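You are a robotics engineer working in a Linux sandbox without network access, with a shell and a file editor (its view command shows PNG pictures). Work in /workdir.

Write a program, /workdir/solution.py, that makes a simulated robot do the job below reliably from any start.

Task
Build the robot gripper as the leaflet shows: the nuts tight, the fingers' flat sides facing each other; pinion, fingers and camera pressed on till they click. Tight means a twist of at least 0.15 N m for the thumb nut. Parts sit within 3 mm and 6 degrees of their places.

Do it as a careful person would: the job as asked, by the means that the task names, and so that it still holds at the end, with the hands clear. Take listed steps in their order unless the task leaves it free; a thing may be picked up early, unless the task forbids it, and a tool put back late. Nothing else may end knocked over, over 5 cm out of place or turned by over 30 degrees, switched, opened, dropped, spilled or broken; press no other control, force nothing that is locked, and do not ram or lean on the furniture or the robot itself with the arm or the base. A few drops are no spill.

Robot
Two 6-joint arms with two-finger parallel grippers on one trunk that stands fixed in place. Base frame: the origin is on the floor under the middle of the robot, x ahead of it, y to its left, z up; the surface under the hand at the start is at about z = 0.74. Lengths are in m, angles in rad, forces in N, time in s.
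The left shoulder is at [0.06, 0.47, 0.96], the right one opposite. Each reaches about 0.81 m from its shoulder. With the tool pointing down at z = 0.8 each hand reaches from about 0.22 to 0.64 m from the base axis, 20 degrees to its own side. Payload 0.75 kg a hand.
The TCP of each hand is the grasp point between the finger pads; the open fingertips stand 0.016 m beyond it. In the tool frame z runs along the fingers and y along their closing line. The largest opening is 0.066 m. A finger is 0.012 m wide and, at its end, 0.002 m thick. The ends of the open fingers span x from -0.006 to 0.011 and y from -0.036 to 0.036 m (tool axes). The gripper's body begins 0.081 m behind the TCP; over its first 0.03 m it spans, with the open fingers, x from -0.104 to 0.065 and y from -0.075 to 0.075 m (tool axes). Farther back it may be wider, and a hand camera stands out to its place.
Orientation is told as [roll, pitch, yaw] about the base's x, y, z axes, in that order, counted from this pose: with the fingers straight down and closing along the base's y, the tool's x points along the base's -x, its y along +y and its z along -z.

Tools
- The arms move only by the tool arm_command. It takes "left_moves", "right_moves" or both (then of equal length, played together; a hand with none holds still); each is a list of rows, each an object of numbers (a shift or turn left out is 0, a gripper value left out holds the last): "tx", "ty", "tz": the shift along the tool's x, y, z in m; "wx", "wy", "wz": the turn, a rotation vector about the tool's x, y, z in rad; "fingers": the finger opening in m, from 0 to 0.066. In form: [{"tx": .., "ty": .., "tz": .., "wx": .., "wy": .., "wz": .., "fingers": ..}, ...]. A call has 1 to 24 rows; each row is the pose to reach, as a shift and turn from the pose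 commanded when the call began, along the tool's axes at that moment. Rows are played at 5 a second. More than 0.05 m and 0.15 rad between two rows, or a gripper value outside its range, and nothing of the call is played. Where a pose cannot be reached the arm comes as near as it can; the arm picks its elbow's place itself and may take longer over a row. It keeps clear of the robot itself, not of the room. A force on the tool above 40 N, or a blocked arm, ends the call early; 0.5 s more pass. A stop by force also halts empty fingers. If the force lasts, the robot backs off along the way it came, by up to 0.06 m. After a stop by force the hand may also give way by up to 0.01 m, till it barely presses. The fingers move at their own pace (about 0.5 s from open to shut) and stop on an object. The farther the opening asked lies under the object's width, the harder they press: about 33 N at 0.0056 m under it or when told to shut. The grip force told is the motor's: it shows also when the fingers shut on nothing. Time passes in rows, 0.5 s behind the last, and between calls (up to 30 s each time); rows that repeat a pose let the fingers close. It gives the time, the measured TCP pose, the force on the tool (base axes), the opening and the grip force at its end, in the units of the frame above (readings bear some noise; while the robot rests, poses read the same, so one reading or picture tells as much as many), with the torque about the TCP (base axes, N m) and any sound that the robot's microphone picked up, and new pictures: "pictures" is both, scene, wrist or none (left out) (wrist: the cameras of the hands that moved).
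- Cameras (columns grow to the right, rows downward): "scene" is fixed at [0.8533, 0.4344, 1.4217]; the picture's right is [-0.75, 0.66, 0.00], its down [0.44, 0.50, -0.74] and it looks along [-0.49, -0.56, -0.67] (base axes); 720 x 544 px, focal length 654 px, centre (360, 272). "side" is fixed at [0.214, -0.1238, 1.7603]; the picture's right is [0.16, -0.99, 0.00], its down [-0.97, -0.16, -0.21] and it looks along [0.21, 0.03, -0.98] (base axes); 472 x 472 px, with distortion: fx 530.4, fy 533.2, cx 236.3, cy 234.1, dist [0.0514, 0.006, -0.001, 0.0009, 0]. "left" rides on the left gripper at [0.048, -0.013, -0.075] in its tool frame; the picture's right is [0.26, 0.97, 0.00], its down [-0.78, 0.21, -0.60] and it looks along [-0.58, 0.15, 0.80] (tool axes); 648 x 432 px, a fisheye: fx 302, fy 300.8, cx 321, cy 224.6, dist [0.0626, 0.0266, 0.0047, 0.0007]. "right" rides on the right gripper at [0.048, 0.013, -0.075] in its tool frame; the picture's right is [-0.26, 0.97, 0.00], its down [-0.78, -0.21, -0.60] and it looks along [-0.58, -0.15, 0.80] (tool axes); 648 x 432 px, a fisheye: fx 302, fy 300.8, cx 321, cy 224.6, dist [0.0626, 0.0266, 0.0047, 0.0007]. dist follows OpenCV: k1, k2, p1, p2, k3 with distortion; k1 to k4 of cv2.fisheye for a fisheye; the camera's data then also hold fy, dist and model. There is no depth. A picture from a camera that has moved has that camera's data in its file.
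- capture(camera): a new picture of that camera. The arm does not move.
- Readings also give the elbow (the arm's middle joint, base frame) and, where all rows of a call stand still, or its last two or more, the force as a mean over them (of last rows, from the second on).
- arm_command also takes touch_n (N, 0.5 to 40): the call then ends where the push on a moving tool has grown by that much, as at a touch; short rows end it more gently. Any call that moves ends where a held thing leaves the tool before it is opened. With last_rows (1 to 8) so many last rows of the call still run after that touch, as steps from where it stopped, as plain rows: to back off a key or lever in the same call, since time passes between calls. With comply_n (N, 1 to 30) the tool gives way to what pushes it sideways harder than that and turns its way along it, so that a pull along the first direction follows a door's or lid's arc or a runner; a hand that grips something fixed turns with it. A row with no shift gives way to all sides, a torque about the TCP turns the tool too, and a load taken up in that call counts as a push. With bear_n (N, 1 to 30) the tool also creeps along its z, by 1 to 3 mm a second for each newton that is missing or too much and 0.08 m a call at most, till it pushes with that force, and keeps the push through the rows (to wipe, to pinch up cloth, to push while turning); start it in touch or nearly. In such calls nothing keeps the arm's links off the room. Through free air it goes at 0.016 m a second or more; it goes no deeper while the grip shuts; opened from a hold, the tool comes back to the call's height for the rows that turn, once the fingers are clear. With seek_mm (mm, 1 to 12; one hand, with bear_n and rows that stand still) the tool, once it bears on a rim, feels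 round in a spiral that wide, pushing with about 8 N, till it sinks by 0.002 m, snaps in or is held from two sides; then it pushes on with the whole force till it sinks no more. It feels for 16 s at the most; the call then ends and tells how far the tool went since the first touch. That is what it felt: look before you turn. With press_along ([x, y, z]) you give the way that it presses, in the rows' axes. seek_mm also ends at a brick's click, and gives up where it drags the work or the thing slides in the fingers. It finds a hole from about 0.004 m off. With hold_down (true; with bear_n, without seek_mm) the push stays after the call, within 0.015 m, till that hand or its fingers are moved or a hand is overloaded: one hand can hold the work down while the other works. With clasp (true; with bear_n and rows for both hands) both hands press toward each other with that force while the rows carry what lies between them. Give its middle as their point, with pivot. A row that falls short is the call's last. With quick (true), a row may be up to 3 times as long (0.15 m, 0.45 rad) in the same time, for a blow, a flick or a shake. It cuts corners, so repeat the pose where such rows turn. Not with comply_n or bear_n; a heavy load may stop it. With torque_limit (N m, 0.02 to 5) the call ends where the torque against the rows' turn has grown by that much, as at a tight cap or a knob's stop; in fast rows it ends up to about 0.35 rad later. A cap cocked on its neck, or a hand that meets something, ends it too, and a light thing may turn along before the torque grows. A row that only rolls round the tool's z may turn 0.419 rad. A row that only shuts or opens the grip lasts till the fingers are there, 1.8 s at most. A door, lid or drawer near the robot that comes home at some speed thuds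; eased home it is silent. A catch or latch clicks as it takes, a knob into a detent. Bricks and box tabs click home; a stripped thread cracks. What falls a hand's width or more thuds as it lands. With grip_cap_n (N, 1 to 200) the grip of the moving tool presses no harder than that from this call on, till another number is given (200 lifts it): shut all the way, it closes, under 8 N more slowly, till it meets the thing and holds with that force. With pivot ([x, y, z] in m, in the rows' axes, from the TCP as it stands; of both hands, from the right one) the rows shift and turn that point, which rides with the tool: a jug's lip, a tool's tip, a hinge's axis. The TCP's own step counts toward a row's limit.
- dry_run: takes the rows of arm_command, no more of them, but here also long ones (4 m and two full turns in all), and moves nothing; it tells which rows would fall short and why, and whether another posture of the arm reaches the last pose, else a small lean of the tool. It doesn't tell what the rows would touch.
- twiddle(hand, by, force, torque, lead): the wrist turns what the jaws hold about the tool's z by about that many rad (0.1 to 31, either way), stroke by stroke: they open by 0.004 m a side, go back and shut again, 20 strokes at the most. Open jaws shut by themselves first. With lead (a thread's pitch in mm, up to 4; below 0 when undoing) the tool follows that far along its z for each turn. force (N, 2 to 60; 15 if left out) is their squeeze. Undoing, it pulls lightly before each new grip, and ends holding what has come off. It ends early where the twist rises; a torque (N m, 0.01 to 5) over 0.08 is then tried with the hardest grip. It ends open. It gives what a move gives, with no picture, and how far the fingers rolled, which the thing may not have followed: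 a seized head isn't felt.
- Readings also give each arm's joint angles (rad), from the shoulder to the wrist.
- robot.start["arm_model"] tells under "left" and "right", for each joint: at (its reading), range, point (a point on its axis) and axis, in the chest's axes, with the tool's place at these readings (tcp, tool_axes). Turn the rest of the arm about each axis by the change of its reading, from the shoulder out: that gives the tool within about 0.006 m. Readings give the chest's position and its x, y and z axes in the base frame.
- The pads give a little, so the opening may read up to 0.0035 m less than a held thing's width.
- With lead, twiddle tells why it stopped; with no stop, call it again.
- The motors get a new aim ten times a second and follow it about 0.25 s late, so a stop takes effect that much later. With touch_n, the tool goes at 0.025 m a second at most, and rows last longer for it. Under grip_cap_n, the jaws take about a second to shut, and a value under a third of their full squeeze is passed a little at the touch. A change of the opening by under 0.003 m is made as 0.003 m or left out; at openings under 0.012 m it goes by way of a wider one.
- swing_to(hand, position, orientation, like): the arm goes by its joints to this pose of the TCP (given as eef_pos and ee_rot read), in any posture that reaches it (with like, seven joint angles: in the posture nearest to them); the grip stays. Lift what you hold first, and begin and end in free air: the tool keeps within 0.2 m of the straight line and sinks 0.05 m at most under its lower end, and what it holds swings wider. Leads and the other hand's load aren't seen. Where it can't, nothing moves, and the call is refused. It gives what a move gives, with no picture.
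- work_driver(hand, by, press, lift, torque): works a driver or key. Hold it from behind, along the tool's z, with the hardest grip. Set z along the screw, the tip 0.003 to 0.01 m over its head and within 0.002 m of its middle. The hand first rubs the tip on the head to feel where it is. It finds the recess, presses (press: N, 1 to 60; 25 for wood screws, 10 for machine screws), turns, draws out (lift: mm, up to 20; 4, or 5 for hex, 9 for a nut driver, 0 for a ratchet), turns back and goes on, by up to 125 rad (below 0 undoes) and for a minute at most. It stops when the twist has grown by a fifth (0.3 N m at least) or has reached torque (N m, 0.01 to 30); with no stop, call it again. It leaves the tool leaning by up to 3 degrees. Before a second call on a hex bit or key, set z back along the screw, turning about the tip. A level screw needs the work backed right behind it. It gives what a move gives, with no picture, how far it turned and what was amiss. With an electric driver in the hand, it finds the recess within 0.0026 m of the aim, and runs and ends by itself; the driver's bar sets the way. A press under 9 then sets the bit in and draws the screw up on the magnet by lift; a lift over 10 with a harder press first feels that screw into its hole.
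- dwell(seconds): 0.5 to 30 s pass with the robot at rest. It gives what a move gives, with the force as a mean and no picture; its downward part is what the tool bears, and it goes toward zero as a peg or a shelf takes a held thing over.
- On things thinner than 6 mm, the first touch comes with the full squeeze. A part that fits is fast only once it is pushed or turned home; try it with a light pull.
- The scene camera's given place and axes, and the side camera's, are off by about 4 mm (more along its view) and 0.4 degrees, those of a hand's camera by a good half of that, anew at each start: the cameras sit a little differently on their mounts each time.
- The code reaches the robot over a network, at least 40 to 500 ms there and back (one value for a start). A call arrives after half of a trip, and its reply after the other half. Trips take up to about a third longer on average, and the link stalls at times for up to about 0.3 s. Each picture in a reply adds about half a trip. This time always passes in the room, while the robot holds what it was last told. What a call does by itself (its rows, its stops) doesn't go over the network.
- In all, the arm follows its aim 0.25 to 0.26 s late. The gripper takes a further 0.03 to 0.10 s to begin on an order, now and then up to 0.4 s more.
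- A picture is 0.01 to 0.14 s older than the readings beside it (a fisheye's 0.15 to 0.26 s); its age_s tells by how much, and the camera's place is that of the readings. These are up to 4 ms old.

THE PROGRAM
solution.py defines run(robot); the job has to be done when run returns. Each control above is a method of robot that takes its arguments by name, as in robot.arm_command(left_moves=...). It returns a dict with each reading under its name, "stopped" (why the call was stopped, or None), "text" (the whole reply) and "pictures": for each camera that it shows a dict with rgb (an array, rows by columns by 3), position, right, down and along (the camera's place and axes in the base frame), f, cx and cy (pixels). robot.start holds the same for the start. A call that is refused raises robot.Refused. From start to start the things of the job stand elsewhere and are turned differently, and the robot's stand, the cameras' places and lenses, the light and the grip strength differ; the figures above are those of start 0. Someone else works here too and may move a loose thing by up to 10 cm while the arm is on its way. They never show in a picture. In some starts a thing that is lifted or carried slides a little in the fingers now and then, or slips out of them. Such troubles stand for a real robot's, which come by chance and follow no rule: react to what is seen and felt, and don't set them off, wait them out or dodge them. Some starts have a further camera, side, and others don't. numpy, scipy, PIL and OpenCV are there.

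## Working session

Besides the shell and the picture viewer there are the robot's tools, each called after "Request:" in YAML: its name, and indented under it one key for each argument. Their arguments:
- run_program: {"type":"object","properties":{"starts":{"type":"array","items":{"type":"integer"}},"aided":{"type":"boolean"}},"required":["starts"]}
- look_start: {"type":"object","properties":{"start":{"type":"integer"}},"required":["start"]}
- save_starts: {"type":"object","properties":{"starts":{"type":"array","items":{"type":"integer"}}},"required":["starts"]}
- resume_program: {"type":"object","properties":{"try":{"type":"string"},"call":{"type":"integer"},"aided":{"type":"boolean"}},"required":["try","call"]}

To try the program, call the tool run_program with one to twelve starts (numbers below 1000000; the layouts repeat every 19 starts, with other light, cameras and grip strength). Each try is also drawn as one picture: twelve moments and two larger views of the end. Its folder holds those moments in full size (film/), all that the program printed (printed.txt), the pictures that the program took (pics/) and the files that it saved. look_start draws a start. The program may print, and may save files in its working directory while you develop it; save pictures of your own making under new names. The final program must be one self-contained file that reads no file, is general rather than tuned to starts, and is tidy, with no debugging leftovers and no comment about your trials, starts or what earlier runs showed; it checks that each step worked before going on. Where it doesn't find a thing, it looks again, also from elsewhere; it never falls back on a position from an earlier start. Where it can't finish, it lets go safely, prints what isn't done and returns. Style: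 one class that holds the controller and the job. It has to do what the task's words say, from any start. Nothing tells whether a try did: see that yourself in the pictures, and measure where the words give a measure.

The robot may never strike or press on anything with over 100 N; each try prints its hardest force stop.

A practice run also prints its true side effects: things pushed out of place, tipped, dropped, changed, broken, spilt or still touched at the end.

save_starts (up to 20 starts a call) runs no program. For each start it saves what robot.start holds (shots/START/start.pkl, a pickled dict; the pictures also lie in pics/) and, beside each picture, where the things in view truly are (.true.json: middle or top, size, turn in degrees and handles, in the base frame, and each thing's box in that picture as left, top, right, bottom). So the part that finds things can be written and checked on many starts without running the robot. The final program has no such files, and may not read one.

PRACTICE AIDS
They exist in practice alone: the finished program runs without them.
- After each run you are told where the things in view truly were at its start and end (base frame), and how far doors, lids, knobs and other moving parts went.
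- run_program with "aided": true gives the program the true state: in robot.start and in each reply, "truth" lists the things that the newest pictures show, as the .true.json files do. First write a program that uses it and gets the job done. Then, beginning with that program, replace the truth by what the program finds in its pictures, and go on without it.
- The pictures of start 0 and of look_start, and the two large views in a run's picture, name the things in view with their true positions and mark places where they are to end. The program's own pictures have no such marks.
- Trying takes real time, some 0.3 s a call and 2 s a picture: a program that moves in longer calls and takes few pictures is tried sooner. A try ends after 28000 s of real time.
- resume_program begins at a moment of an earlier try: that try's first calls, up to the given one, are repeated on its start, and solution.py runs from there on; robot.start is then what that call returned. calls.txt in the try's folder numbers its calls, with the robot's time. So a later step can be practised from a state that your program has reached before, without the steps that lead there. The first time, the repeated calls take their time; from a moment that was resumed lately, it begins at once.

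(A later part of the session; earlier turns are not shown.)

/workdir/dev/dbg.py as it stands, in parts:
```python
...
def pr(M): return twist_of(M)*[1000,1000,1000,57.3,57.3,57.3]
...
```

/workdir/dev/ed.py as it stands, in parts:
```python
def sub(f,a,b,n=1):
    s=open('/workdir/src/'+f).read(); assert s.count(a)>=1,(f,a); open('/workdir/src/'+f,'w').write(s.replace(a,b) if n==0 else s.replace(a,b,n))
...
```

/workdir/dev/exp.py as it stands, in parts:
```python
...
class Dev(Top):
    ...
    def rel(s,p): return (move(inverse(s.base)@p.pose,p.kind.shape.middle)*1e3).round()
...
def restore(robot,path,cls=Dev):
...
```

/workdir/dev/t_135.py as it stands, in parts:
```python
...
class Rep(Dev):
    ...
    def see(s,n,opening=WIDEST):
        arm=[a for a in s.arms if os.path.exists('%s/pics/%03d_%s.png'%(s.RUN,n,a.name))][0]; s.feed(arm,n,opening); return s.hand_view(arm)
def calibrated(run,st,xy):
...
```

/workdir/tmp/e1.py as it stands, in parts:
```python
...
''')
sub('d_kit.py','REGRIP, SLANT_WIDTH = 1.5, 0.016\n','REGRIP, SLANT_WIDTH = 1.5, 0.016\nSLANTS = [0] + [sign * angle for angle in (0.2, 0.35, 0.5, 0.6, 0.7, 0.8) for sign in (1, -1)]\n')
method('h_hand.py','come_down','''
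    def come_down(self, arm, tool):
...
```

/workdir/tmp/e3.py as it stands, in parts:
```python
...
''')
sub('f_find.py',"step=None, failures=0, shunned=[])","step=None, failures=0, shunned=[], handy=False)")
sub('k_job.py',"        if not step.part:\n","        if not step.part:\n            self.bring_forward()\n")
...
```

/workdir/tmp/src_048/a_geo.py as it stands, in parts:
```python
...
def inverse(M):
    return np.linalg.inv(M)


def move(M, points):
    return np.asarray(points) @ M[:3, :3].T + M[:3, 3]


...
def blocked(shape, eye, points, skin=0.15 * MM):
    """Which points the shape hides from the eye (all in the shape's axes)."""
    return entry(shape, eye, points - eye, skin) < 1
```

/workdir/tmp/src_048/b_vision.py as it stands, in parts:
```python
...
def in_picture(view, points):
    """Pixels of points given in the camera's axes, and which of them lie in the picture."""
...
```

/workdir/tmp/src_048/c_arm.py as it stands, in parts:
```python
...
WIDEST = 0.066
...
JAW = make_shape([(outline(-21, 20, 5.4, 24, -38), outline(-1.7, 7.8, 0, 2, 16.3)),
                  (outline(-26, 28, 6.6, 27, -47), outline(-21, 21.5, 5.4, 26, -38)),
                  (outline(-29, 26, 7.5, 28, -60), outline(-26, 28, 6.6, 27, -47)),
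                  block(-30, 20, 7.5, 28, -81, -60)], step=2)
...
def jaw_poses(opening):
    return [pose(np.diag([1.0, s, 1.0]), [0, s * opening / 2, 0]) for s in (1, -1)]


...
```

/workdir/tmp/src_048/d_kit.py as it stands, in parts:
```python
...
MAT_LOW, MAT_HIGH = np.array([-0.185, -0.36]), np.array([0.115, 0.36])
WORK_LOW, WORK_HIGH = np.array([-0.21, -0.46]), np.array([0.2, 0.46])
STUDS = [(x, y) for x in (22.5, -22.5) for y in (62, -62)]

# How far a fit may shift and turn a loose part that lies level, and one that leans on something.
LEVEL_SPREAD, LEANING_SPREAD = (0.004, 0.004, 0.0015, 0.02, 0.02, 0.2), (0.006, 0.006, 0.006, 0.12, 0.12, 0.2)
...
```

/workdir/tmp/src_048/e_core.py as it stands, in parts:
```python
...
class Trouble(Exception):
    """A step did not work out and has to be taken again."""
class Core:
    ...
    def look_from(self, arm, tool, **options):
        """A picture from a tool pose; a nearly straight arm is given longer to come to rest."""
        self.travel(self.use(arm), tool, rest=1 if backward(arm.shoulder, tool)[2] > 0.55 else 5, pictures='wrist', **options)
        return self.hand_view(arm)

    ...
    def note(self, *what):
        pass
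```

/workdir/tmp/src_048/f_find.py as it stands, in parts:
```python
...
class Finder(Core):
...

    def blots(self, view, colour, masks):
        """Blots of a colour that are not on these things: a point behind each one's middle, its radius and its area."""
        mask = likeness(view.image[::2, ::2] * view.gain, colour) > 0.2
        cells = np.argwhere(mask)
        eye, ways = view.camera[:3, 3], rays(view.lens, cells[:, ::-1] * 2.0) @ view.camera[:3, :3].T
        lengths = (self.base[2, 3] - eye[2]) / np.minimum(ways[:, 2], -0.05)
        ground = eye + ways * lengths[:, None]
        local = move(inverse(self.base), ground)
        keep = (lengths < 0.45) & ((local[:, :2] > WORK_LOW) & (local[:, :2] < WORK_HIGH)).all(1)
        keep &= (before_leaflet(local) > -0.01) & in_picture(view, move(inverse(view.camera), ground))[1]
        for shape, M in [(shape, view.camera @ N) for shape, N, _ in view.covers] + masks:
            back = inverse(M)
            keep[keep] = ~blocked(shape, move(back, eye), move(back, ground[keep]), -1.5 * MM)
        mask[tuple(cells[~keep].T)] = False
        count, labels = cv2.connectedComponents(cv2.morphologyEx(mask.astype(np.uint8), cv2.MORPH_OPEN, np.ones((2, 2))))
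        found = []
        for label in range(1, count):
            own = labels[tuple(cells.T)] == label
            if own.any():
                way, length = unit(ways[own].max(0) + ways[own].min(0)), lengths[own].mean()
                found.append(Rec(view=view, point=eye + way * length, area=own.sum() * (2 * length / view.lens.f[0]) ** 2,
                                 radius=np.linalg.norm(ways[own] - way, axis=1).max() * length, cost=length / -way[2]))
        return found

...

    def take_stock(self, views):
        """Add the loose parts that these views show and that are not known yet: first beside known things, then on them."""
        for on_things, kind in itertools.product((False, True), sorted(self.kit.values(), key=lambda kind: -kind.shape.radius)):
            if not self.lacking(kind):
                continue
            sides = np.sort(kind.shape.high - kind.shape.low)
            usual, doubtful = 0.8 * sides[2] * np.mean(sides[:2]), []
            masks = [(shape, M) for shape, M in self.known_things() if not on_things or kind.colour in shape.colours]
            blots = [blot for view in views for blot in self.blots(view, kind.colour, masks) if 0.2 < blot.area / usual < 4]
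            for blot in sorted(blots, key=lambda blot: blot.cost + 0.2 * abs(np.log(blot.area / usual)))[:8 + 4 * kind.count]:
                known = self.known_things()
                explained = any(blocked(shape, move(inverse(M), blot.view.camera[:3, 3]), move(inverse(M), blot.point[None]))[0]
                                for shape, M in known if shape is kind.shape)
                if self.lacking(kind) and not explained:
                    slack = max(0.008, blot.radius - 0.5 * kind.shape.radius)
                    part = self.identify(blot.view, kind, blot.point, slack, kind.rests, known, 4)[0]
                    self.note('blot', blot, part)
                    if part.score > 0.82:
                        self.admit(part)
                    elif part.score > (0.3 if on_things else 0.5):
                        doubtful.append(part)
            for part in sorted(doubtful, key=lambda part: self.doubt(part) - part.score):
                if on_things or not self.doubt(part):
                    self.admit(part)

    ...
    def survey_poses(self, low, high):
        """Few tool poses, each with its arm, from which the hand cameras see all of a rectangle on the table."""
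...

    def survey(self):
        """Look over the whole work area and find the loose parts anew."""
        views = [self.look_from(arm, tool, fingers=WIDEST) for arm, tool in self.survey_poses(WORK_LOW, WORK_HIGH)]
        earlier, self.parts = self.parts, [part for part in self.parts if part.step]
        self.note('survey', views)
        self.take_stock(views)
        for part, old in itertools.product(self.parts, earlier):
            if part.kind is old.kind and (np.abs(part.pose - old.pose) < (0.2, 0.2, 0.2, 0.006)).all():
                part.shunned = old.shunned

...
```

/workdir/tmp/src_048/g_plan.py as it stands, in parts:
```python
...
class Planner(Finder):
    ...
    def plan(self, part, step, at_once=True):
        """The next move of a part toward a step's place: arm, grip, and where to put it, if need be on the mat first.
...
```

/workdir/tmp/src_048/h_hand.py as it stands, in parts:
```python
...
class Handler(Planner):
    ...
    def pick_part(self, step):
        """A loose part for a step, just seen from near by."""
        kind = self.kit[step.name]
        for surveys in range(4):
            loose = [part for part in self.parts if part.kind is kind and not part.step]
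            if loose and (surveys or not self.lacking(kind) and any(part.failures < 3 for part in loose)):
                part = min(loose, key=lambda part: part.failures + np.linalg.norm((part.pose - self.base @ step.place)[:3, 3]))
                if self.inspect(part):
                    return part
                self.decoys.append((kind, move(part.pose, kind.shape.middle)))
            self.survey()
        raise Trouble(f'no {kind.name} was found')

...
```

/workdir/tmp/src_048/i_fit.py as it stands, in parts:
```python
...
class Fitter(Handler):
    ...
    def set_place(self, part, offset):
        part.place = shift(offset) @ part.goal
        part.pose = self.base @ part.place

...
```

View /workdir/runs/049_start128/film.png

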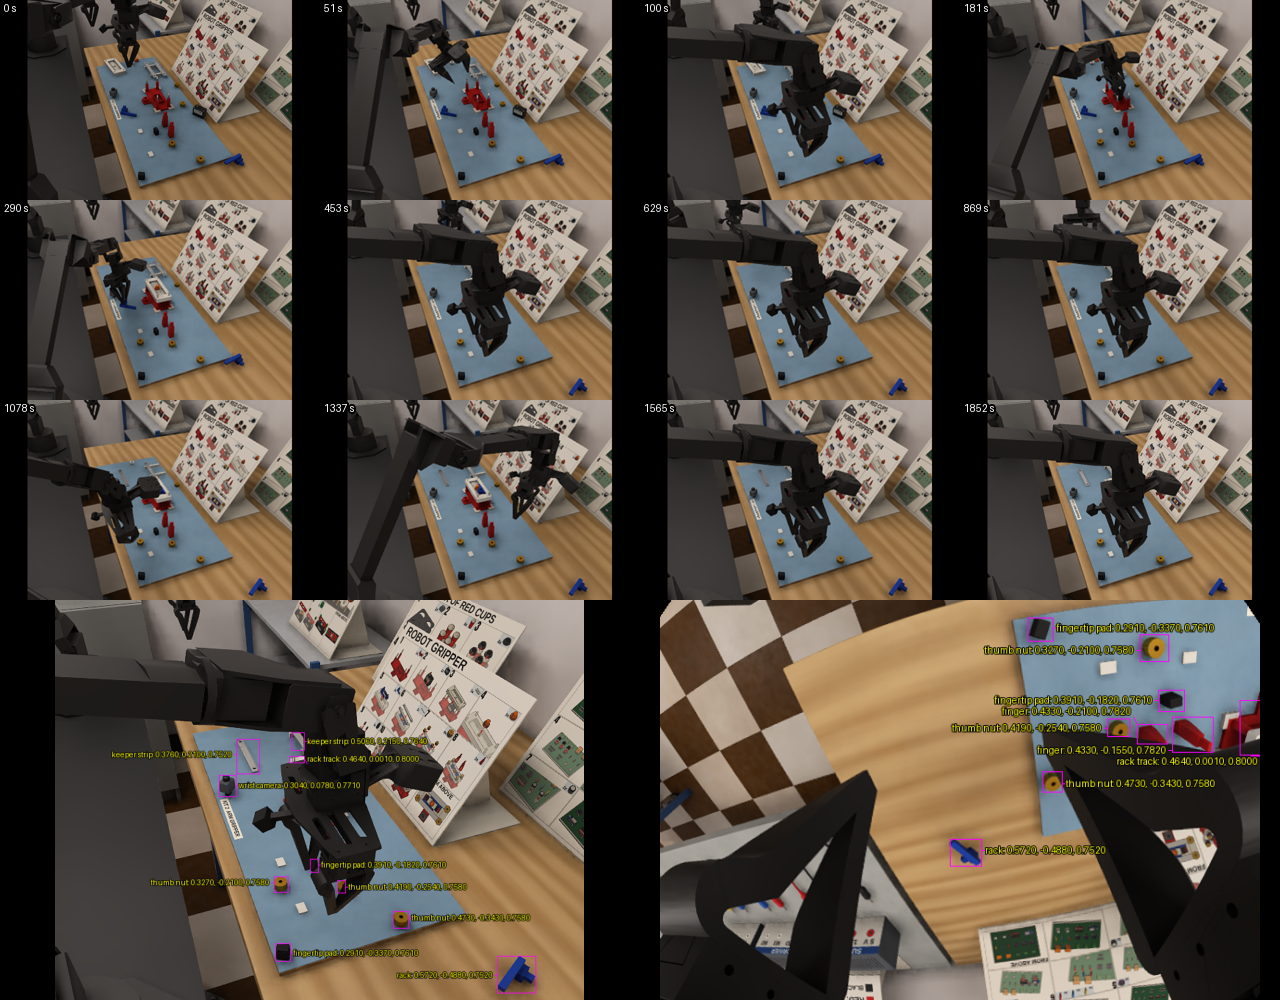

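```bash
cd /workdir && python - <<'EOF'
import sys; sys.path.insert(0,'dev')
from ed import *
sub('d_kit.py','''WORK_LOW, WORK_HIGH = np.array([-0.21, -0.46]), np.array([0.2, 0.46])
''','''WORK_LOW, WORK_HIGH = np.array([-0.21, -0.46]), np.array([0.2, 0.46])
''')
sub('d_kit.py','''# How far a fit may shift''','''# How much farther out a part is looked for when it is not found in that area.
WORK_MARGIN = np.array([0.03, 0.08])

# How far a fit may shift''')
sub('f_find.py','def blots(self, view, colour, masks):','def blots(self, view, colour, masks, margin):')
sub('f_find.py','((local[:, :2] > WORK_LOW) & (local[:, :2] < WORK_HIGH))','((local[:, :2] > WORK_LOW - margin) & (local[:, :2] < WORK_HIGH + margin))')
sub('f_find.py','def take_stock(self, views):','def take_stock(self, views, margin):')
sub('f_find.py','''            blots = [blot for view in views for blot in self.blots(view, kind.colour, masks) if 0.2 < blot.area / usual < 4]
''','''            blots = [blot for view in views for blot in self.blots(view, kind.colour, masks, margin)
                     if 0.2 < blot.area / usual < 4]
''')
sub('f_find.py','''    def survey(self):
        """Look over the whole work area and find the loose parts anew."""
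        views = [self.look_from(arm, tool, fingers=WIDEST) for arm, tool in self.survey_poses(WORK_LOW, WORK_HIGH)]
''','''    def survey(self, margin=0):
        """Look over the whole work area, and by a margin beyond it, and find the loose parts anew."""
        poses = self.survey_poses(WORK_LOW - margin, WORK_HIGH + margin)
        views = [self.look_from(arm, tool, fingers=WIDEST) for arm, tool in poses]
''')
sub('f_find.py','self.take_stock(views)','self.take_stock(views, margin)')
sub('h_hand.py','''            self.survey()
        raise Trouble(f'no {kind.name} was found')''','''            self.survey(WORK_MARGIN * bool(surveys))
        raise Trouble(f'no {kind.name} was found')''')
EOF
grep -n "take_stock\|\.blots(\|survey(" src/*.py
cat > dev/t_wide.py <<'EOF'
import sys; sys.path.insert(0,'/workdir/dev')
from t_pads import *
import dbg
for run in sorted(glob.glob('/workdir/runs/046_*'))[:8]:
    c=restore(Rec(start={},Refused=Exception),run+'/ck_ready.pkl',R)
    t=time.time(); P=c.survey_poses(WORK_LOW-WORK_MARGIN,WORK_HIGH+WORK_MARGIN)
    xs,ys=np.arange(-0.2,0.21,0.02),np.r_[np.arange(-0.52,-0.41,0.02),np.arange(0.42,0.53,0.02)]
    cells=move(c.base,np.stack([*np.meshgrid(xs,ys),np.zeros((len(ys),len(xs)))],-1).reshape(-1,3)); seen=np.zeros(len(cells),bool)
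    for arm,tool in P:
        v=Rec(image=np.empty((*arm.picture_size,0)),lens=arm.lens); pts=move(inverse(tool@arm.mount),cells); free=in_picture(v,pts)[1]&(np.linalg.norm(pts,axis=1)<0.45)
        for N in jaw_poses(WIDEST):
            back=inverse(N)@arm.mount; free[free]=~blocked(JAW,back[:3,3],move(back,pts[free]))
        seen|=free
    T=np.array([t_[:3,3] for _,t_ in P])
    print(run[-8:],pr(c.base)[:2].round(),len(P),'cover %.2f'%seen.mean(),'tool x',T[:,0].min().round(2),T[:,0].max().round(2),'y',T[:,1].min().round(2),T[:,1].max().round(2),'z',T[:,2].min().round(2),'%.0fs'%(time.time()-t),flush=True)
EOF
python dev/t_wide.py
```

```text
src/f_find.py:103:    def take_stock(self, views, margin):
src/f_find.py:111:            blots = [blot for view in views for blot in self.blots(view, kind.colour, masks, margin)
src/f_find.py:174:    def survey(self, margin=0):
src/f_find.py:180:        self.take_stock(views, margin)
src/h_hand.py:139:            self.survey(WORK_MARGIN * bool(surveys))
src/h_hand.py:177:            self.survey()
start108 [461. -98.] 12 cover 1.00 tool x 0.27 0.54 y -0.56 0.36 z 0.92 1s
start109 [469.  -2.] 12 cover 1.00 tool x 0.28 0.58 y -0.42 0.5 z 0.91 1s
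start111 [ 469. -144.] 12 cover 1.00 tool x 0.28 0.57 y -0.56 0.4 z 0.92 1s
start113 [459.   5.] 12 cover 1.00 tool x 0.23 0.55 y -0.49 0.43 z 0.91 1s
start116 [463. -98.] 12 cover 1.00 tool x 0.27 0.58 y -0.58 0.31 z 0.9 1s
start119 [ 456. -105.] 12 cover 1.00 tool x 0.26 0.56 y -0.49 0.31 z 0.92 1s
start131 [460.  -2.] 12 cover 1.00 tool x 0.27 0.56 y -0.47 0.44 z 0.91 1s
start133 [ 469. -101.] 12 cover 1.00 tool x 0.28 0.58 y -0.59 0.27 z 0.9 1s
```

Request:
save_starts:
  starts: [128]

```text
shots/128: start.pkl, pics/000_scene.true.json, pics/000_right.true.json, pics/000_left.true.json, pics/000_side.true.json
```

```bash
cd /workdir && cat > dev/t_128.py <<'EOF'
import sys; sys.path.insert(0,'/workdir/dev')
from t_135 import *
os.makedirs('/tmp/o128',exist_ok=True); os.chdir('/tmp/o128'); os.system('rm -f *.jpg')
c=calibrated('049',128,(0.46,0.0))
def fitted(k):
    st=c.steps[k]; p=Rec(kind=c.kit[st.name],step=st,goal=st.place,failures=0,shunned=[],handy=True,sure=0); st.part=p; c.set_place(p,np.zeros(3)); c.parts.append(p); st.done=True; return p
for k in range(4): fitted(k)
V=[c.see(n) for n in (195,196,198,199,200,201,202,203,204,206,207,210,211,212,213,214,218,219,220,221,222)]
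c.take_stock(V,WORK_MARGIN)
for p in c.parts:
    if not p.step: print(p.kind.name,'%.2f'%p.score,c.rel(p))
p=[p for p in c.parts if p.kind.name=='rack' and not p.step][0]
P=c.plan(p,c.steps[4]); c.note('move',p,P)
EOF
python dev/t_128.py 2>&1 | grep -v '^base'
```

```text
rms 1.28 [466.82  -1.37 749.62   0.     0.    -0.36]
ck x 17
keeper 1.00 [ 44. 215.  13.]
keeper 0.92 [ 90. 215.  13.]
rack 0.75 [ 108. -483.    2.]
finger 0.93 [ -29. -155.   32.]
finger 0.97 [ -29. -210.   33.]
camera 0.91 [-158.   78.   22.]
nut 0.95 [  13. -345.    7.]
nut 0.99 [-136. -210.    8.]
nut 0.97 [ -42. -254.    8.]
nut 0.85 [111.  60.   8.]
pad 1.01 [-170. -338.   11.]
pad 0.96 [ -71. -182.   11.]
MOVE rack right down [39, 49] elbow [np.float64(1.31), np.float64(1.57)] w 20 [ 0. 10. 13.]
```

```bash
cd /workdir && python dev/build.py /workdir/solution.py && cp solution.py tmp/final_050.py && rm -rf tmp/src_050 && cp -r src tmp/src_050 && python /tmp/t10.py 2>&1 | tail -3; diff tmp/final_048.py solution.py; grep -n "note(\|open(\|pickle\|truth" solution.py | head
```

```text
unused attr None
2392 lines; longest 130 over 130: []
[-1.1  0.3 -4.5]
log [4. 0. 0.]
trouble Trouble('the pad cannot reach its place as it is held') 1
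617a618,620
> # How much farther out a part is looked for when it is not found in that area.
> WORK_MARGIN = np.array([0.03, 0.08])
> 
1290c1293
<     def blots(self, view, colour, masks):
---
>     def blots(self, view, colour, masks, margin):
1298c1301
<         keep = (lengths < 0.45) & ((local[:, :2] > WORK_LOW) & (local[:, :2] < WORK_HIGH)).all(1)
---
>         keep = (lengths < 0.45) & ((local[:, :2] > WORK_LOW - margin) & (local[:, :2] < WORK_HIGH + margin)).all(1)
1382c1385
<     def take_stock(self, views):
---
>     def take_stock(self, views, margin):
1390c1393,1394
<             blots = [blot for view in views for blot in self.blots(view, kind.colour, masks) if 0.2 < blot.area / usual < 4]
---
>             blots = [blot for view in views for blot in self.blots(view, kind.colour, masks, margin)
>                      if 0.2 < blot.area / usual < 4]
1451,1453c1455,1458
<     def survey(self):
<         """Look over the whole work area and find the loose parts anew."""
<         views = [self.look_from(arm, tool, fingers=WIDEST) for arm, tool in self.survey_poses(WORK_LOW, WORK_HIGH)]
---
>     def survey(self, margin=0):
>         """Look over the whole work area, and by a margin beyond it, and find the loose parts anew."""
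>         poses = self.survey_poses(WORK_LOW - margin, WORK_HIGH + margin)
>         views = [self.look_from(arm, tool, fingers=WIDEST) for arm, tool in poses]
1455c1460
<         self.take_stock(views)
---
>         self.take_stock(views, margin)
1802c1807
<             self.survey()
---
>             self.survey(WORK_MARGIN * bool(surveys))
```

Request:
run_program:
  starts: [128,146,147,150,151,153,154,156,157,160,167]

```text
start 128: the program ran to its end; ended at 1842 s after 683 calls; force stops 0; side effects: none; picture: runs/051_start128/film.png
truly, at the start (base frame, m): servo middle [0.573, -0.147, 0.776], turned -58.0 degrees; rack track middle [0.36, 0.315, 0.758], turned 97.0 degrees; rack middle [0.335, -0.046, 0.763], turned -36.0 degrees; keeper strip middle [0.506, 0.215, 0.764], turned -90.0 degrees; fingertip pad middle [0.391, -0.182, 0.761], turned -173.0 degrees; rack middle [0.566, -0.385, 0.752], turned -170.0 degrees; keeper strip middle [0.552, 0.215, 0.764], turned -90.0 degrees; fingertip pad middle [0.291, -0.337, 0.761], turned 63.0 degrees; pinion middle [0.479, 0.343, 0.758], turned 80.0 degrees; finger middle [0.433, -0.155, 0.782], turned -90.0 degrees; finger middle [0.433, -0.21, 0.782], turned -90.0 degrees; thumb nut middle [0.574, 0.059, 0.758], turned -115.0 degrees; thumb nut middle [0.539, -0.075, 0.758], turned -59.0 degrees; thumb nut middle [0.419, -0.254, 0.758], turned 115.0 degrees; thumb nut middle [0.473, -0.343, 0.758], turned 109.0 degrees; wrist camera middle [0.304, 0.078, 0.771], turned 44.0 degrees
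truly, at the end (base frame, m): servo middle [0.464, -0.011, 0.782], turned -91.0 degrees; rack track middle [0.465, 0.0, 0.8], turned -90.0 degrees; rack middle [0.469, -0.01, 0.811], turned 90.0 degrees; keeper strip middle [0.487, 0.0, 0.809], turned -90.0 degrees; fingertip pad middle [0.465, -0.026, 0.874], turned 90.0 degrees; rack middle [0.46, 0.011, 0.811], turned -90.0 degrees; keeper strip middle [0.442, 0.0, 0.809], turned -90.0 degrees; fingertip pad middle [0.465, 0.027, 0.874], turned -90.0 degrees; pinion middle [0.464, 0.0, 0.809], turned -11.0 degrees; finger middle [0.465, -0.031, 0.848], turned 90.0 degrees; finger middle [0.465, 0.032, 0.848], turned -90.0 degrees; thumb nut middle [0.487, 0.062, 0.819], turned -88.0 degrees; thumb nut middle [0.442, 0.062, 0.819], turned 119.0 degrees; thumb nut middle [0.486, -0.062, 0.819], turned 128.0 degrees; thumb nut middle [0.441, -0.062, 0.819], turned 176.0 degrees; wrist camera middle [0.415, 0.001, 0.78], turned -90.0 degrees

start 146: the program ran to its end; ended at 1792 s after 664 calls; force stops 0; side effects: none; picture: runs/051_start146/film.png
truly, at the start (base frame, m): servo middle [0.352, -0.091, 0.776], turned 10.0 degrees; rack track middle [0.349, 0.191, 0.758], turned -47.0 degrees; rack middle [0.322, -0.188, 0.763], turned 4.0 degrees; keeper strip middle [0.506, 0.115, 0.764], turned -90.0 degrees; fingertip pad middle [0.394, -0.399, 0.761], turned 37.0 degrees; rack middle [0.401, -0.214, 0.763], turned 163.0 degrees; keeper strip middle [0.552, 0.115, 0.764], turned -90.0 degrees; fingertip pad middle [0.304, -0.313, 0.761], turned 4.0 degrees; pinion middle [0.455, 0.128, 0.758], turned 25.0 degrees; finger middle [0.433, -0.255, 0.782], turned -90.0 degrees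; finger middle [0.433, -0.31, 0.782], turned -90.0 degrees; thumb nut middle [0.474, -0.374, 0.758], turned -23.0 degrees; thumb nut middle [0.528, -0.179, 0.758], turned 170.0 degrees; thumb nut middle [0.605, -0.121, 0.748], turned 73.0 degrees; thumb nut middle [0.393, -0.456, 0.758], turned -168.0 degrees; wrist camera middle [0.566, -0.076, 0.771], turned -137.0 degrees
truly, at the end (base frame, m): servo middle [0.464, -0.11, 0.782], turned -90.0 degrees; rack track middle [0.464, -0.099, 0.8], turned -90.0 degrees; rack middle [0.46, -0.088, 0.811], turned -90.0 degrees; keeper strip middle [0.486, -0.099, 0.809], turned -90.0 degrees; fingertip pad middle [0.465, -0.071, 0.874], turned -90.0 degrees; rack middle [0.469, -0.109, 0.811], turned 91.0 degrees; keeper strip middle [0.442, -0.099, 0.809], turned -90.0 degrees; fingertip pad middle [0.465, -0.126, 0.874], turned -90.0 degrees; pinion middle [0.464, -0.099, 0.809], turned 24.0 degrees; finger middle [0.465, -0.13, 0.848], turned 90.0 degrees; finger middle [0.464, -0.067, 0.848], turned -90.0 degrees; thumb nut middle [0.487, -0.161, 0.819], turned 4.0 degrees; thumb nut middle [0.487, -0.037, 0.819], turned -92.0 degrees; thumb nut middle [0.442, -0.037, 0.819], turned 95.0 degrees; thumb nut middle [0.442, -0.161, 0.819], turned 178.0 degrees; wrist camera middle [0.415, -0.099, 0.781], turned 89.0 degrees

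start 147: the program ran to its end; ended at 1858 s after 635 calls; force stops 0; side effects: none; picture: runs/051_start147/film.png
truly, at the start (base frame, m): servo middle [0.573, -0.148, 0.776], turned -58.0 degrees; rack track middle [0.36, 0.315, 0.758], turned 97.0 degrees; rack middle [0.335, -0.046, 0.763], turned -36.0 degrees; keeper strip middle [0.506, 0.215, 0.764], turned -90.0 degrees; fingertip pad middle [0.391, -0.182, 0.761], turned -173.0 degrees; rack middle [0.566, -0.386, 0.752], turned -170.0 degrees; keeper strip middle [0.552, 0.215, 0.764], turned -90.0 degrees; fingertip pad middle [0.291, -0.337, 0.761], turned 63.0 degrees; pinion middle [0.479, 0.343, 0.758], turned 80.0 degrees; finger middle [0.433, -0.155, 0.782], turned -90.0 degrees; finger middle [0.433, -0.21, 0.782], turned -90.0 degrees; thumb nut middle [0.574, 0.059, 0.758], turned -115.0 degrees; thumb nut middle [0.539, -0.075, 0.758], turned -59.0 degrees; thumb nut middle [0.419, -0.254, 0.758], turned 115.0 degrees; thumb nut middle [0.473, -0.343, 0.758], turned 109.0 degrees; wrist camera middle [0.304, 0.078, 0.771], turned 44.0 degrees
truly, at the end (base frame, m): servo middle [0.464, -0.011, 0.782], turned -90.0 degrees; rack track middle [0.464, 0.0, 0.8], turned -90.0 degrees; rack middle [0.468, -0.01, 0.811], turned 90.0 degrees; keeper strip middle [0.486, 0.0, 0.809], turned -91.0 degrees; fingertip pad middle [0.464, -0.027, 0.874], turned 90.0 degrees; rack middle [0.459, 0.011, 0.811], turned -90.0 degrees; keeper strip middle [0.442, 0.0, 0.809], turned -90.0 degrees; fingertip pad middle [0.464, 0.028, 0.874], turned -90.0 degrees; pinion middle [0.464, 0.0, 0.809], turned 151.0 degrees; finger middle [0.464, -0.031, 0.848], turned 90.0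 degrees; finger middle [0.463, 0.032, 0.848], turned -91.0 degrees; thumb nut middle [0.487, 0.062, 0.819], turned -92.0 degrees; thumb nut middle [0.486, -0.062, 0.819], turned 0.0 degrees; thumb nut middle [0.442, 0.062, 0.819], turned 50.0 degrees; thumb nut middle [0.441, -0.062, 0.819], turned -174.0 degrees; wrist camera middle [0.414, 0.001, 0.781], turned -90.0 degrees

start 150: the program ran to its end; ended at 1990 s after 651 calls; force stops 0; side effects: none; picture: runs/051_start150/film.png
truly, at the start (base frame, m): servo middle [0.331, -0.031, 0.776], turned 92.0 degrees; rack track middle [0.317, 0.27, 0.758], turned 81.0 degrees; rack middle [0.404, -0.261, 0.763], turned 30.0 degrees; keeper strip middle [0.506, 0.215, 0.764], turned -90.0 degrees; fingertip pad middle [0.483, -0.3, 0.761], turned 6.0 degrees; rack middle [0.364, -0.332, 0.763], turned -170.0 degrees; keeper strip middle [0.552, 0.215, 0.764], turned -90.0 degrees; fingertip pad middle [0.596, -0.023, 0.746], turned 108.0 degrees; pinion middle [0.309, 0.019, 0.758], turned -149.0 degrees; finger middle [0.433, -0.155, 0.782], turned -90.0 degrees; finger middle [0.433, -0.21, 0.782], turned -90.0 degrees; thumb nut middle [0.551, 0.046, 0.758], turned 120.0 degrees; thumb nut middle [0.49, -0.238, 0.758], turned -124.0 degrees; thumb nut middle [0.331, -0.278, 0.758], turned -71.0 degrees; thumb nut middle [0.549, -0.375, 0.75], turned 175.0 degrees; wrist camera middle [0.388, 0.193, 0.771], turned 138.0 degrees
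truly, at the end (base frame, m): servo middle [0.464, -0.01, 0.782], turned -90.0 degrees; rack track middle [0.464, 0.0, 0.8], turned -90.0 degrees; rack middle [0.468, -0.01, 0.811], turned 90.0 degrees; keeper strip middle [0.487, 0.0, 0.809], turned 90.0 degrees; fingertip pad middle [0.464, 0.029, 0.874], turned -90.0 degrees; rack middle [0.459, 0.012, 0.811], turned -90.0 degrees; keeper strip middle [0.442, 0.0, 0.809], turned -90.0 degrees; fingertip pad middle [0.464, -0.027, 0.874], turned -90.0 degrees; pinion middle [0.464, 0.001, 0.809], turned -61.0 degrees; finger middle [0.464, -0.031, 0.848], turned 90.0 degrees; finger middle [0.464, 0.033, 0.848], turned -90.0 degrees; thumb nut middle [0.487, 0.062, 0.819], turned 173.0 degrees; thumb nut middle [0.486, -0.062, 0.819], turned -102.0 degrees; thumb nut middle [0.442, 0.063, 0.819], turned -111.0 degrees; thumb nut middle [0.441, -0.061, 0.819], turned 166.0 degrees; wrist camera middle [0.415, 0.001, 0.781], turned 90.0 degrees

start 151: the program ran to its end; ended at 1617 s after 615 calls; force stops 0; side effects: none; picture: runs/051_start151/film.png
truly, at the start (base frame, m): servo middle [0.353, 0.353, 0.776], turned 156.0 degrees; rack track middle [0.349, 0.18, 0.758], turned -113.0 degrees; rack middle [0.56, -0.225, 0.763], turned 153.0 degrees; keeper strip middle [0.506, 0.215, 0.764], turned -90.0 degrees; fingertip pad middle [0.37, -0.031, 0.761], turned -169.0 degrees; rack middle [0.313, -0.365, 0.763], turned 108.0 degrees; keeper strip middle [0.552, 0.215, 0.764], turned -90.0 degrees; fingertip pad middle [0.444, -0.28, 0.761], turned 59.0 degrees; pinion middle [0.603, 0.114, 0.748], turned 59.0 degrees; finger middle [0.433, -0.155, 0.782], turned -90.0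 degrees; finger middle [0.433, -0.21, 0.782], turned -90.0 degrees; thumb nut middle [0.311, -0.294, 0.758], turned -112.0 degrees; thumb nut middle [0.373, -0.319, 0.758], turned 147.0 degrees; thumb nut middle [0.371, 0.051, 0.758], turned 30.0 degrees; thumb nut middle [0.364, -0.108, 0.758], turned -71.0 degrees; wrist camera middle [0.423, 0.291, 0.771], turned 42.0 degrees
truly, at the end (base frame, m): servo middle [0.464, -0.011, 0.782], turned -90.0 degrees; rack track middle [0.464, 0.0, 0.8], turned -90.0 degrees; rack middle [0.469, -0.01, 0.811], turned 90.0 degrees; keeper strip middle [0.487, 0.0, 0.809], turned 90.0 degrees; fingertip pad middle [0.465, -0.026, 0.874], turned -90.0 degrees; rack middle [0.46, 0.011, 0.811], turned -90.0 degrees; keeper strip middle [0.442, 0.0, 0.809], turned -90.0 degrees; fingertip pad middle [0.464, 0.027, 0.874], turned -90.0 degrees; pinion middle [0.464, 0.0, 0.809], turned 117.0 degrees; finger middle [0.465, -0.031, 0.848], turned 90.0 degrees; finger middle [0.464, 0.032, 0.848], turned -90.0 degrees; thumb nut middle [0.442, 0.062, 0.819], turned 45.0 degrees; thumb nut middle [0.441, -0.062, 0.819], turned -65.0 degrees; thumb nut middle [0.487, 0.062, 0.819], turned -75.0 degrees; thumb nut middle [0.486, -0.062, 0.819], turned 50.0 degrees; wrist camera middle [0.415, 0.0, 0.781], turned 90.0 degrees

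start 153: the program ran to its end; ended at 1968 s after 657 calls; force stops 0; side effects: none; picture: runs/051_start153/film.png
truly, at the start (base frame, m): servo middle [0.569, 0.023, 0.776], turned -12.0 degrees; rack track middle [0.39, 0.254, 0.758], turned 120.0 degrees; rack middle [0.366, -0.229, 0.763], turned -174.0 degrees; keeper strip middle [0.506, 0.215, 0.764], turned -90.0 degrees; fingertip pad middle [0.484, -0.101, 0.761], turned -32.0 degrees; rack middle [0.313, -0.333, 0.763], turned 71.0 degrees; keeper strip middle [0.552, 0.215, 0.764], turned -90.0 degrees; fingertip pad middle [0.385, -0.29, 0.761], turned 174.0 degrees; pinion middle [0.362, 0.382, 0.748], turned -176.0 degrees; finger middle [0.433, -0.155, 0.782], turned -90.0 degrees; finger middle [0.433, -0.21, 0.782], turned -90.0 degrees; thumb nut middle [0.468, -0.373, 0.748], turned 99.0 degrees; thumb nut middle [0.576, -0.174, 0.758], turned -94.0 degrees; thumb nut middle [0.557, -0.075, 0.758], turned -79.0 degrees; thumb nut middle [0.507, -0.344, 0.758], turned 103.0 degrees; wrist camera middle [0.416, 0.124, 0.771], turned -71.0 degrees
truly, at the end (base frame, m): servo middle [0.463, -0.011, 0.782], turned -90.0 degrees; rack track middle [0.463, 0.0, 0.8], turned -90.0 degrees; rack middle [0.468, -0.011, 0.811], turned 90.0 degrees; keeper strip middle [0.486, 0.0, 0.809], turned 90.0 degrees; fingertip pad middle [0.464, -0.027, 0.874], turned -90.0 degrees; rack middle [0.459, 0.011, 0.811], turned -89.0 degrees; keeper strip middle [0.441, 0.0, 0.809], turned 90.0 degrees; fingertip pad middle [0.463, 0.028, 0.874], turned 90.0 degrees; pinion middle [0.463, 0.0, 0.809], turned 21.0 degrees; finger middle [0.464, -0.032, 0.848], turned 90.0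 degrees; finger middle [0.463, 0.033, 0.848], turned -90.0 degrees; thumb nut middle [0.441, -0.062, 0.819], turned 135.0 degrees; thumb nut middle [0.486, -0.062, 0.819], turned -34.0 degrees; thumb nut middle [0.486, 0.062, 0.819], turned -118.0 degrees; thumb nut middle [0.441, 0.062, 0.819], turned -138.0 degrees; wrist camera middle [0.414, 0.0, 0.781], turned -89.0 degrees

start 154: the program ran to its end; ended at 2051 s after 724 calls; force stops 0; side effects: none; picture: runs/051_start154/film.png
truly, at the start (base frame, m): servo middle [0.552, -0.09, 0.776], turned -47.0 degrees; rack track middle [0.325, -0.013, 0.758], turned 82.0 degrees; rack middle [0.355, -0.255, 0.763], turned 104.0 degrees; keeper strip middle [0.506, 0.115, 0.764], turned -90.0 degrees; fingertip pad middle [0.309, -0.353, 0.761], turned -86.0 degrees; rack middle [0.585, -0.407, 0.763], turned -22.0 degrees; keeper strip middle [0.552, 0.115, 0.764], turned -90.0 degrees; fingertip pad middle [0.594, -0.361, 0.749], turned 86.0 degrees; pinion middle [0.377, 0.191, 0.758], turned 111.0 degrees; finger middle [0.433, -0.255, 0.782], turned -90.0 degrees; finger middle [0.433, -0.31, 0.782], turned -90.0 degrees; thumb nut middle [0.497, -0.229, 0.758], turned -56.0 degrees; thumb nut middle [0.45, -0.418, 0.758], turned 49.0 degrees; thumb nut middle [0.488, -0.346, 0.758], turned 152.0 degrees; thumb nut middle [0.354, -0.444, 0.758], turned -118.0 degrees; wrist camera middle [0.491, 0.229, 0.771], turned -134.0 degrees
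truly, at the end (base frame, m): servo middle [0.465, -0.109, 0.782], turned -89.0 degrees; rack track middle [0.464, -0.098, 0.8], turned -89.0 degrees; rack middle [0.469, -0.109, 0.811], turned 91.0 degrees; keeper strip middle [0.487, -0.099, 0.809], turned -89.0 degrees; fingertip pad middle [0.465, -0.126, 0.874], turned 90.0 degrees; rack middle [0.46, -0.087, 0.811], turned -89.0 degrees; keeper strip middle [0.443, -0.098, 0.809], turned -90.0 degrees; fingertip pad middle [0.464, -0.071, 0.874], turned 90.0 degrees; pinion middle [0.464, -0.098, 0.809], turned 125.0 degrees; finger middle [0.465, -0.13, 0.848], turned 90.0 degrees; finger middle [0.464, -0.066, 0.848], turned -90.0 degrees; thumb nut middle [0.487, -0.036, 0.819], turned 83.0 degrees; thumb nut middle [0.442, -0.036, 0.819], turned -141.0 degrees; thumb nut middle [0.487, -0.16, 0.819], turned 179.0 degrees; thumb nut middle [0.442, -0.16, 0.819], turned -139.0 degrees; wrist camera middle [0.416, -0.099, 0.78], turned 90.0 degrees

start 156: the program ran to its end; ended at 1762 s after 671 calls; force stops 0; side effects: none; picture: runs/051_start156/film.png
truly, at the start (base frame, m): servo middle [0.566, 0.21, 0.776], turned -162.0 degrees; rack track middle [0.39, 0.471, 0.757], turned 75.0 degrees; rack middle [0.373, -0.065, 0.763], turned 100.0 degrees; keeper strip middle [0.506, 0.315, 0.764], turned -90.0 degrees; fingertip pad middle [0.533, 0.075, 0.761], turned 82.0 degrees; rack middle [0.324, 0.08, 0.763], turned -128.0 degrees; keeper strip middle [0.552, 0.315, 0.764], turned -90.0 degrees; fingertip pad middle [0.324, -0.16, 0.761], turned -101.0 degrees; pinion middle [0.52, 0.422, 0.758], turned -47.0 degrees; finger middle [0.433, -0.055, 0.782], turned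 -90.0 degrees; finger middle [0.433, -0.11, 0.782], turned -90.0 degrees; thumb nut middle [0.416, 0.0, 0.758], turned 85.0 degrees; thumb nut middle [0.476, -0.197, 0.758], turned 18.0 degrees; thumb nut middle [0.47, -0.094, 0.758], turned -18.0 degrees; thumb nut middle [0.289, -0.09, 0.758], turned 172.0 degrees; wrist camera middle [0.413, 0.311, 0.771], turned 138.0 degrees
truly, at the end (base frame, m): servo middle [0.464, 0.088, 0.782], turned -90.0 degrees; rack track middle [0.465, 0.099, 0.8], turned -90.0 degrees; rack middle [0.461, 0.11, 0.811], turned -90.0 degrees; keeper strip middle [0.487, 0.099, 0.809], turned 90.0 degrees; fingertip pad middle [0.465, 0.071, 0.874], turned -90.0 degrees; rack middle [0.469, 0.088, 0.811], turned 90.0 degrees; keeper strip middle [0.442, 0.1, 0.809], turned -90.0 degrees; fingertip pad middle [0.465, 0.126, 0.874], turned 90.0 degrees; pinion middle [0.464, 0.099, 0.809], turned -53.0 degrees; finger middle [0.464, 0.067, 0.848], turned 90.0 degrees; finger middle [0.465, 0.131, 0.848], turned -90.0 degrees; thumb nut middle [0.487, 0.161, 0.819], turned 150.0 degrees; thumb nut middle [0.441, 0.037, 0.819], turned -82.0 degrees; thumb nut middle [0.486, 0.037, 0.819], turned -94.0 degrees; thumb nut middle [0.442, 0.161, 0.819], turned 158.0 degrees; wrist camera middle [0.415, 0.099, 0.78], turned 90.0 degrees

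start 157: the program ran to its end; ended at 1735 s after 644 calls; force stops 0; side effects: none; picture: runs/051_start157/film.png
truly, at the start (base frame, m): servo middle [0.444, 0.032, 0.776], turned -175.0 degrees; rack track middle [0.348, 0.213, 0.758], turned -101.0 degrees; rack middle [0.562, -0.385, 0.763], turned -75.0 degrees; keeper strip middle [0.506, 0.115, 0.764], turned -90.0 degrees; fingertip pad middle [0.344, -0.221, 0.761], turned -52.0 degrees; rack middle [0.465, -0.352, 0.763], turned 14.0 degrees; keeper strip middle [0.552, 0.115, 0.764], turned -90.0 degrees; fingertip pad middle [0.387, -0.36, 0.761], turned -72.0 degrees; pinion middle [0.457, 0.133, 0.758], turned -112.0 degrees; finger middle [0.433, -0.255, 0.782], turned -90.0 degrees; finger middle [0.433, -0.31, 0.782], turned -90.0 degrees; thumb nut middle [0.525, -0.213, 0.758], turned 46.0 degrees; thumb nut middle [0.554, -0.109, 0.758], turned -105.0 degrees; thumb nut middle [0.373, -0.448, 0.758], turned -84.0 degrees; thumb nut middle [0.321, -0.453, 0.758], turned -81.0 degrees; wrist camera middle [0.583, -0.039, 0.761], turned -86.0 degrees
truly, at the end (base frame, m): servo middle [0.465, -0.11, 0.782], turned -90.0 degrees; rack track middle [0.465, -0.099, 0.8], turned 90.0 degrees; rack middle [0.461, -0.087, 0.811], turned -90.0 degrees; keeper strip middle [0.487, -0.099, 0.809], turned -90.0 degrees; fingertip pad middle [0.465, -0.126, 0.874], turned -90.0 degrees; rack middle [0.469, -0.109, 0.811], turned 90.0 degrees; keeper strip middle [0.442, -0.099, 0.809], turned -90.0 degrees; fingertip pad middle [0.465, -0.071, 0.874], turned -90.0 degrees; pinion middle [0.464, -0.099, 0.809], turned -112.0 degrees; finger middle [0.465, -0.13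, 0.848], turned 90.0 degrees; finger middle [0.465, -0.066, 0.848], turned -90.0 degrees; thumb nut middle [0.487, -0.037, 0.819], turned 132.0 degrees; thumb nut middle [0.487, -0.161, 0.819], turned -74.0 degrees; thumb nut middle [0.442, -0.037, 0.819], turned 89.0 degrees; thumb nut middle [0.442, -0.161, 0.819], turned -68.0 degrees; wrist camera middle [0.415, -0.099, 0.78], turned -90.0 degrees

start 160: the program ran to its end; ended at 1769 s after 669 calls; force stops 0; side effects: none; picture: runs/051_start160/film.png
truly, at the start (base frame, m): servo middle [0.418, 0.179, 0.776], turned -108.0 degrees; rack track middle [0.353, 0.242, 0.758], turned 87.0 degrees; rack middle [0.316, -0.068, 0.763], turned -39.0 degrees; keeper strip middle [0.506, 0.115, 0.764], turned -90.0 degrees; fingertip pad middle [0.482, -0.258, 0.761], turned 41.0 degrees; rack middle [0.508, -0.361, 0.763], turned -163.0 degrees; keeper strip middle [0.552, 0.115, 0.764], turned -90.0 degrees; fingertip pad middle [0.604, -0.445, 0.749], turned 104.0 degrees; pinion middle [0.404, 0.016, 0.758], turned -102.0 degrees; finger middle [0.433, -0.255, 0.782], turned -90.0 degrees; finger middle [0.433, -0.31, 0.782], turned -90.0 degrees; thumb nut middle [0.356, -0.192, 0.758], turned 46.0 degrees; thumb nut middle [0.532, -0.055, 0.758], turned -99.0 degrees; thumb nut middle [0.536, -0.104, 0.758], turned 51.0 degrees; thumb nut middle [0.388, -0.361, 0.758], turned 80.0 degrees; wrist camera middle [0.465, 0.301, 0.751], turned 32.0 degrees
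truly, at the end (base frame, m): rack track middle [0.464, -0.099, 0.8], turned -90.0 degrees; rack middle [0.469, -0.108, 0.811], turned 90.0 degrees; keeper strip middle [0.486, -0.099, 0.809], turned 91.0 degrees; fingertip pad middle [0.464, -0.125, 0.874], turned -90.0 degrees; rack middle [0.46, -0.089, 0.811], turned -90.0 degrees; keeper strip middle [0.441, -0.099, 0.809], turned -90.0 degrees; fingertip pad middle [0.464, -0.072, 0.874], turned -90.0 degrees; pinion middle [0.464, -0.099, 0.809], turned -102.0 degrees; finger middle [0.464, -0.129, 0.848], turned 90.0 degrees; finger middle [0.464, -0.068, 0.848], turned -90.0 degrees; thumb nut middle [0.487, -0.161, 0.819], turned 24.0 degrees; thumb nut middle [0.486, -0.037, 0.819], turned 5.0 degrees; thumb nut middle [0.442, -0.161, 0.819], turned 151.0 degrees; thumb nut middle [0.441, -0.037, 0.819], turned -74.0 degrees; wrist camera middle [0.415, -0.099, 0.781], turned 91.0 degrees; wrist frame middle [0.448, -0.099, 0.784], turned -90.0 degrees

start 167: the program ran to its end; ended at 1937 s after 674 calls; force stops 0; side effects: none; picture: runs/051_start167/film.png
truly, at the start (base frame, m): servo middle [0.313, 0.136, 0.776], turned 119.0 degrees; rack track middle [0.336, 0.289, 0.758], turned -68.0 degrees; rack middle [0.32, 0.007, 0.763], turned -126.0 degrees; keeper strip middle [0.506, 0.215, 0.764], turned -90.0 degrees; fingertip pad middle [0.291, -0.29, 0.761], turned -46.0 degrees; rack middle [0.348, -0.095, 0.763], turned -43.0 degrees; keeper strip middle [0.552, 0.215, 0.764], turned -90.0 degrees; fingertip pad middle [0.391, -0.221, 0.761], turned -1.0 degrees; pinion middle [0.476, 0.341, 0.758], turned 102.0 degrees; finger middle [0.433, -0.155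, 0.782], turned -90.0 degrees; finger middle [0.433, -0.21, 0.782], turned -90.0 degrees; thumb nut middle [0.47, -0.17, 0.758], turned 103.0 degrees; thumb nut middle [0.565, -0.184, 0.758], turned -147.0 degrees; thumb nut middle [0.557, -0.079, 0.758], turned -128.0 degrees; thumb nut middle [0.426, -0.357, 0.758], turned 45.0 degrees; wrist camera middle [0.363, 0.14, 0.771], turned -56.0 degrees
truly, at the end (base frame, m): servo middle [0.463, -0.01, 0.782], turned -90.0 degrees; rack track middle [0.463, 0.001, 0.8], turned 90.0 degrees; rack middle [0.459, 0.012, 0.811], turned -90.0 degrees; keeper strip middle [0.486, 0.001, 0.809], turned 90.0 degrees; fingertip pad middle [0.463, 0.029, 0.874], turned -90.0 degrees; rack middle [0.468, -0.01, 0.811], turned 90.0 degrees; keeper strip middle [0.441, 0.001, 0.809], turned -90.0 degrees; fingertip pad middle [0.463, -0.027, 0.874], turned -90.0 degrees; pinion middle [0.463, 0.001, 0.809], turned 11.0 degrees; finger middle [0.463, -0.031, 0.848], turned 90.0 degrees; finger middle [0.463, 0.033, 0.848], turned -90.0 degrees; thumb nut middle [0.441, -0.062, 0.819], turned -109.0 degrees; thumb nut middle [0.486, -0.062, 0.819], turned -102.0 degrees; thumb nut middle [0.486, 0.062, 0.819], turned -134.0 degrees; thumb nut middle [0.441, 0.062, 0.819], turned 2.0 degrees; wrist camera middle [0.414, 0.001, 0.781], turned -90.0 degrees
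```

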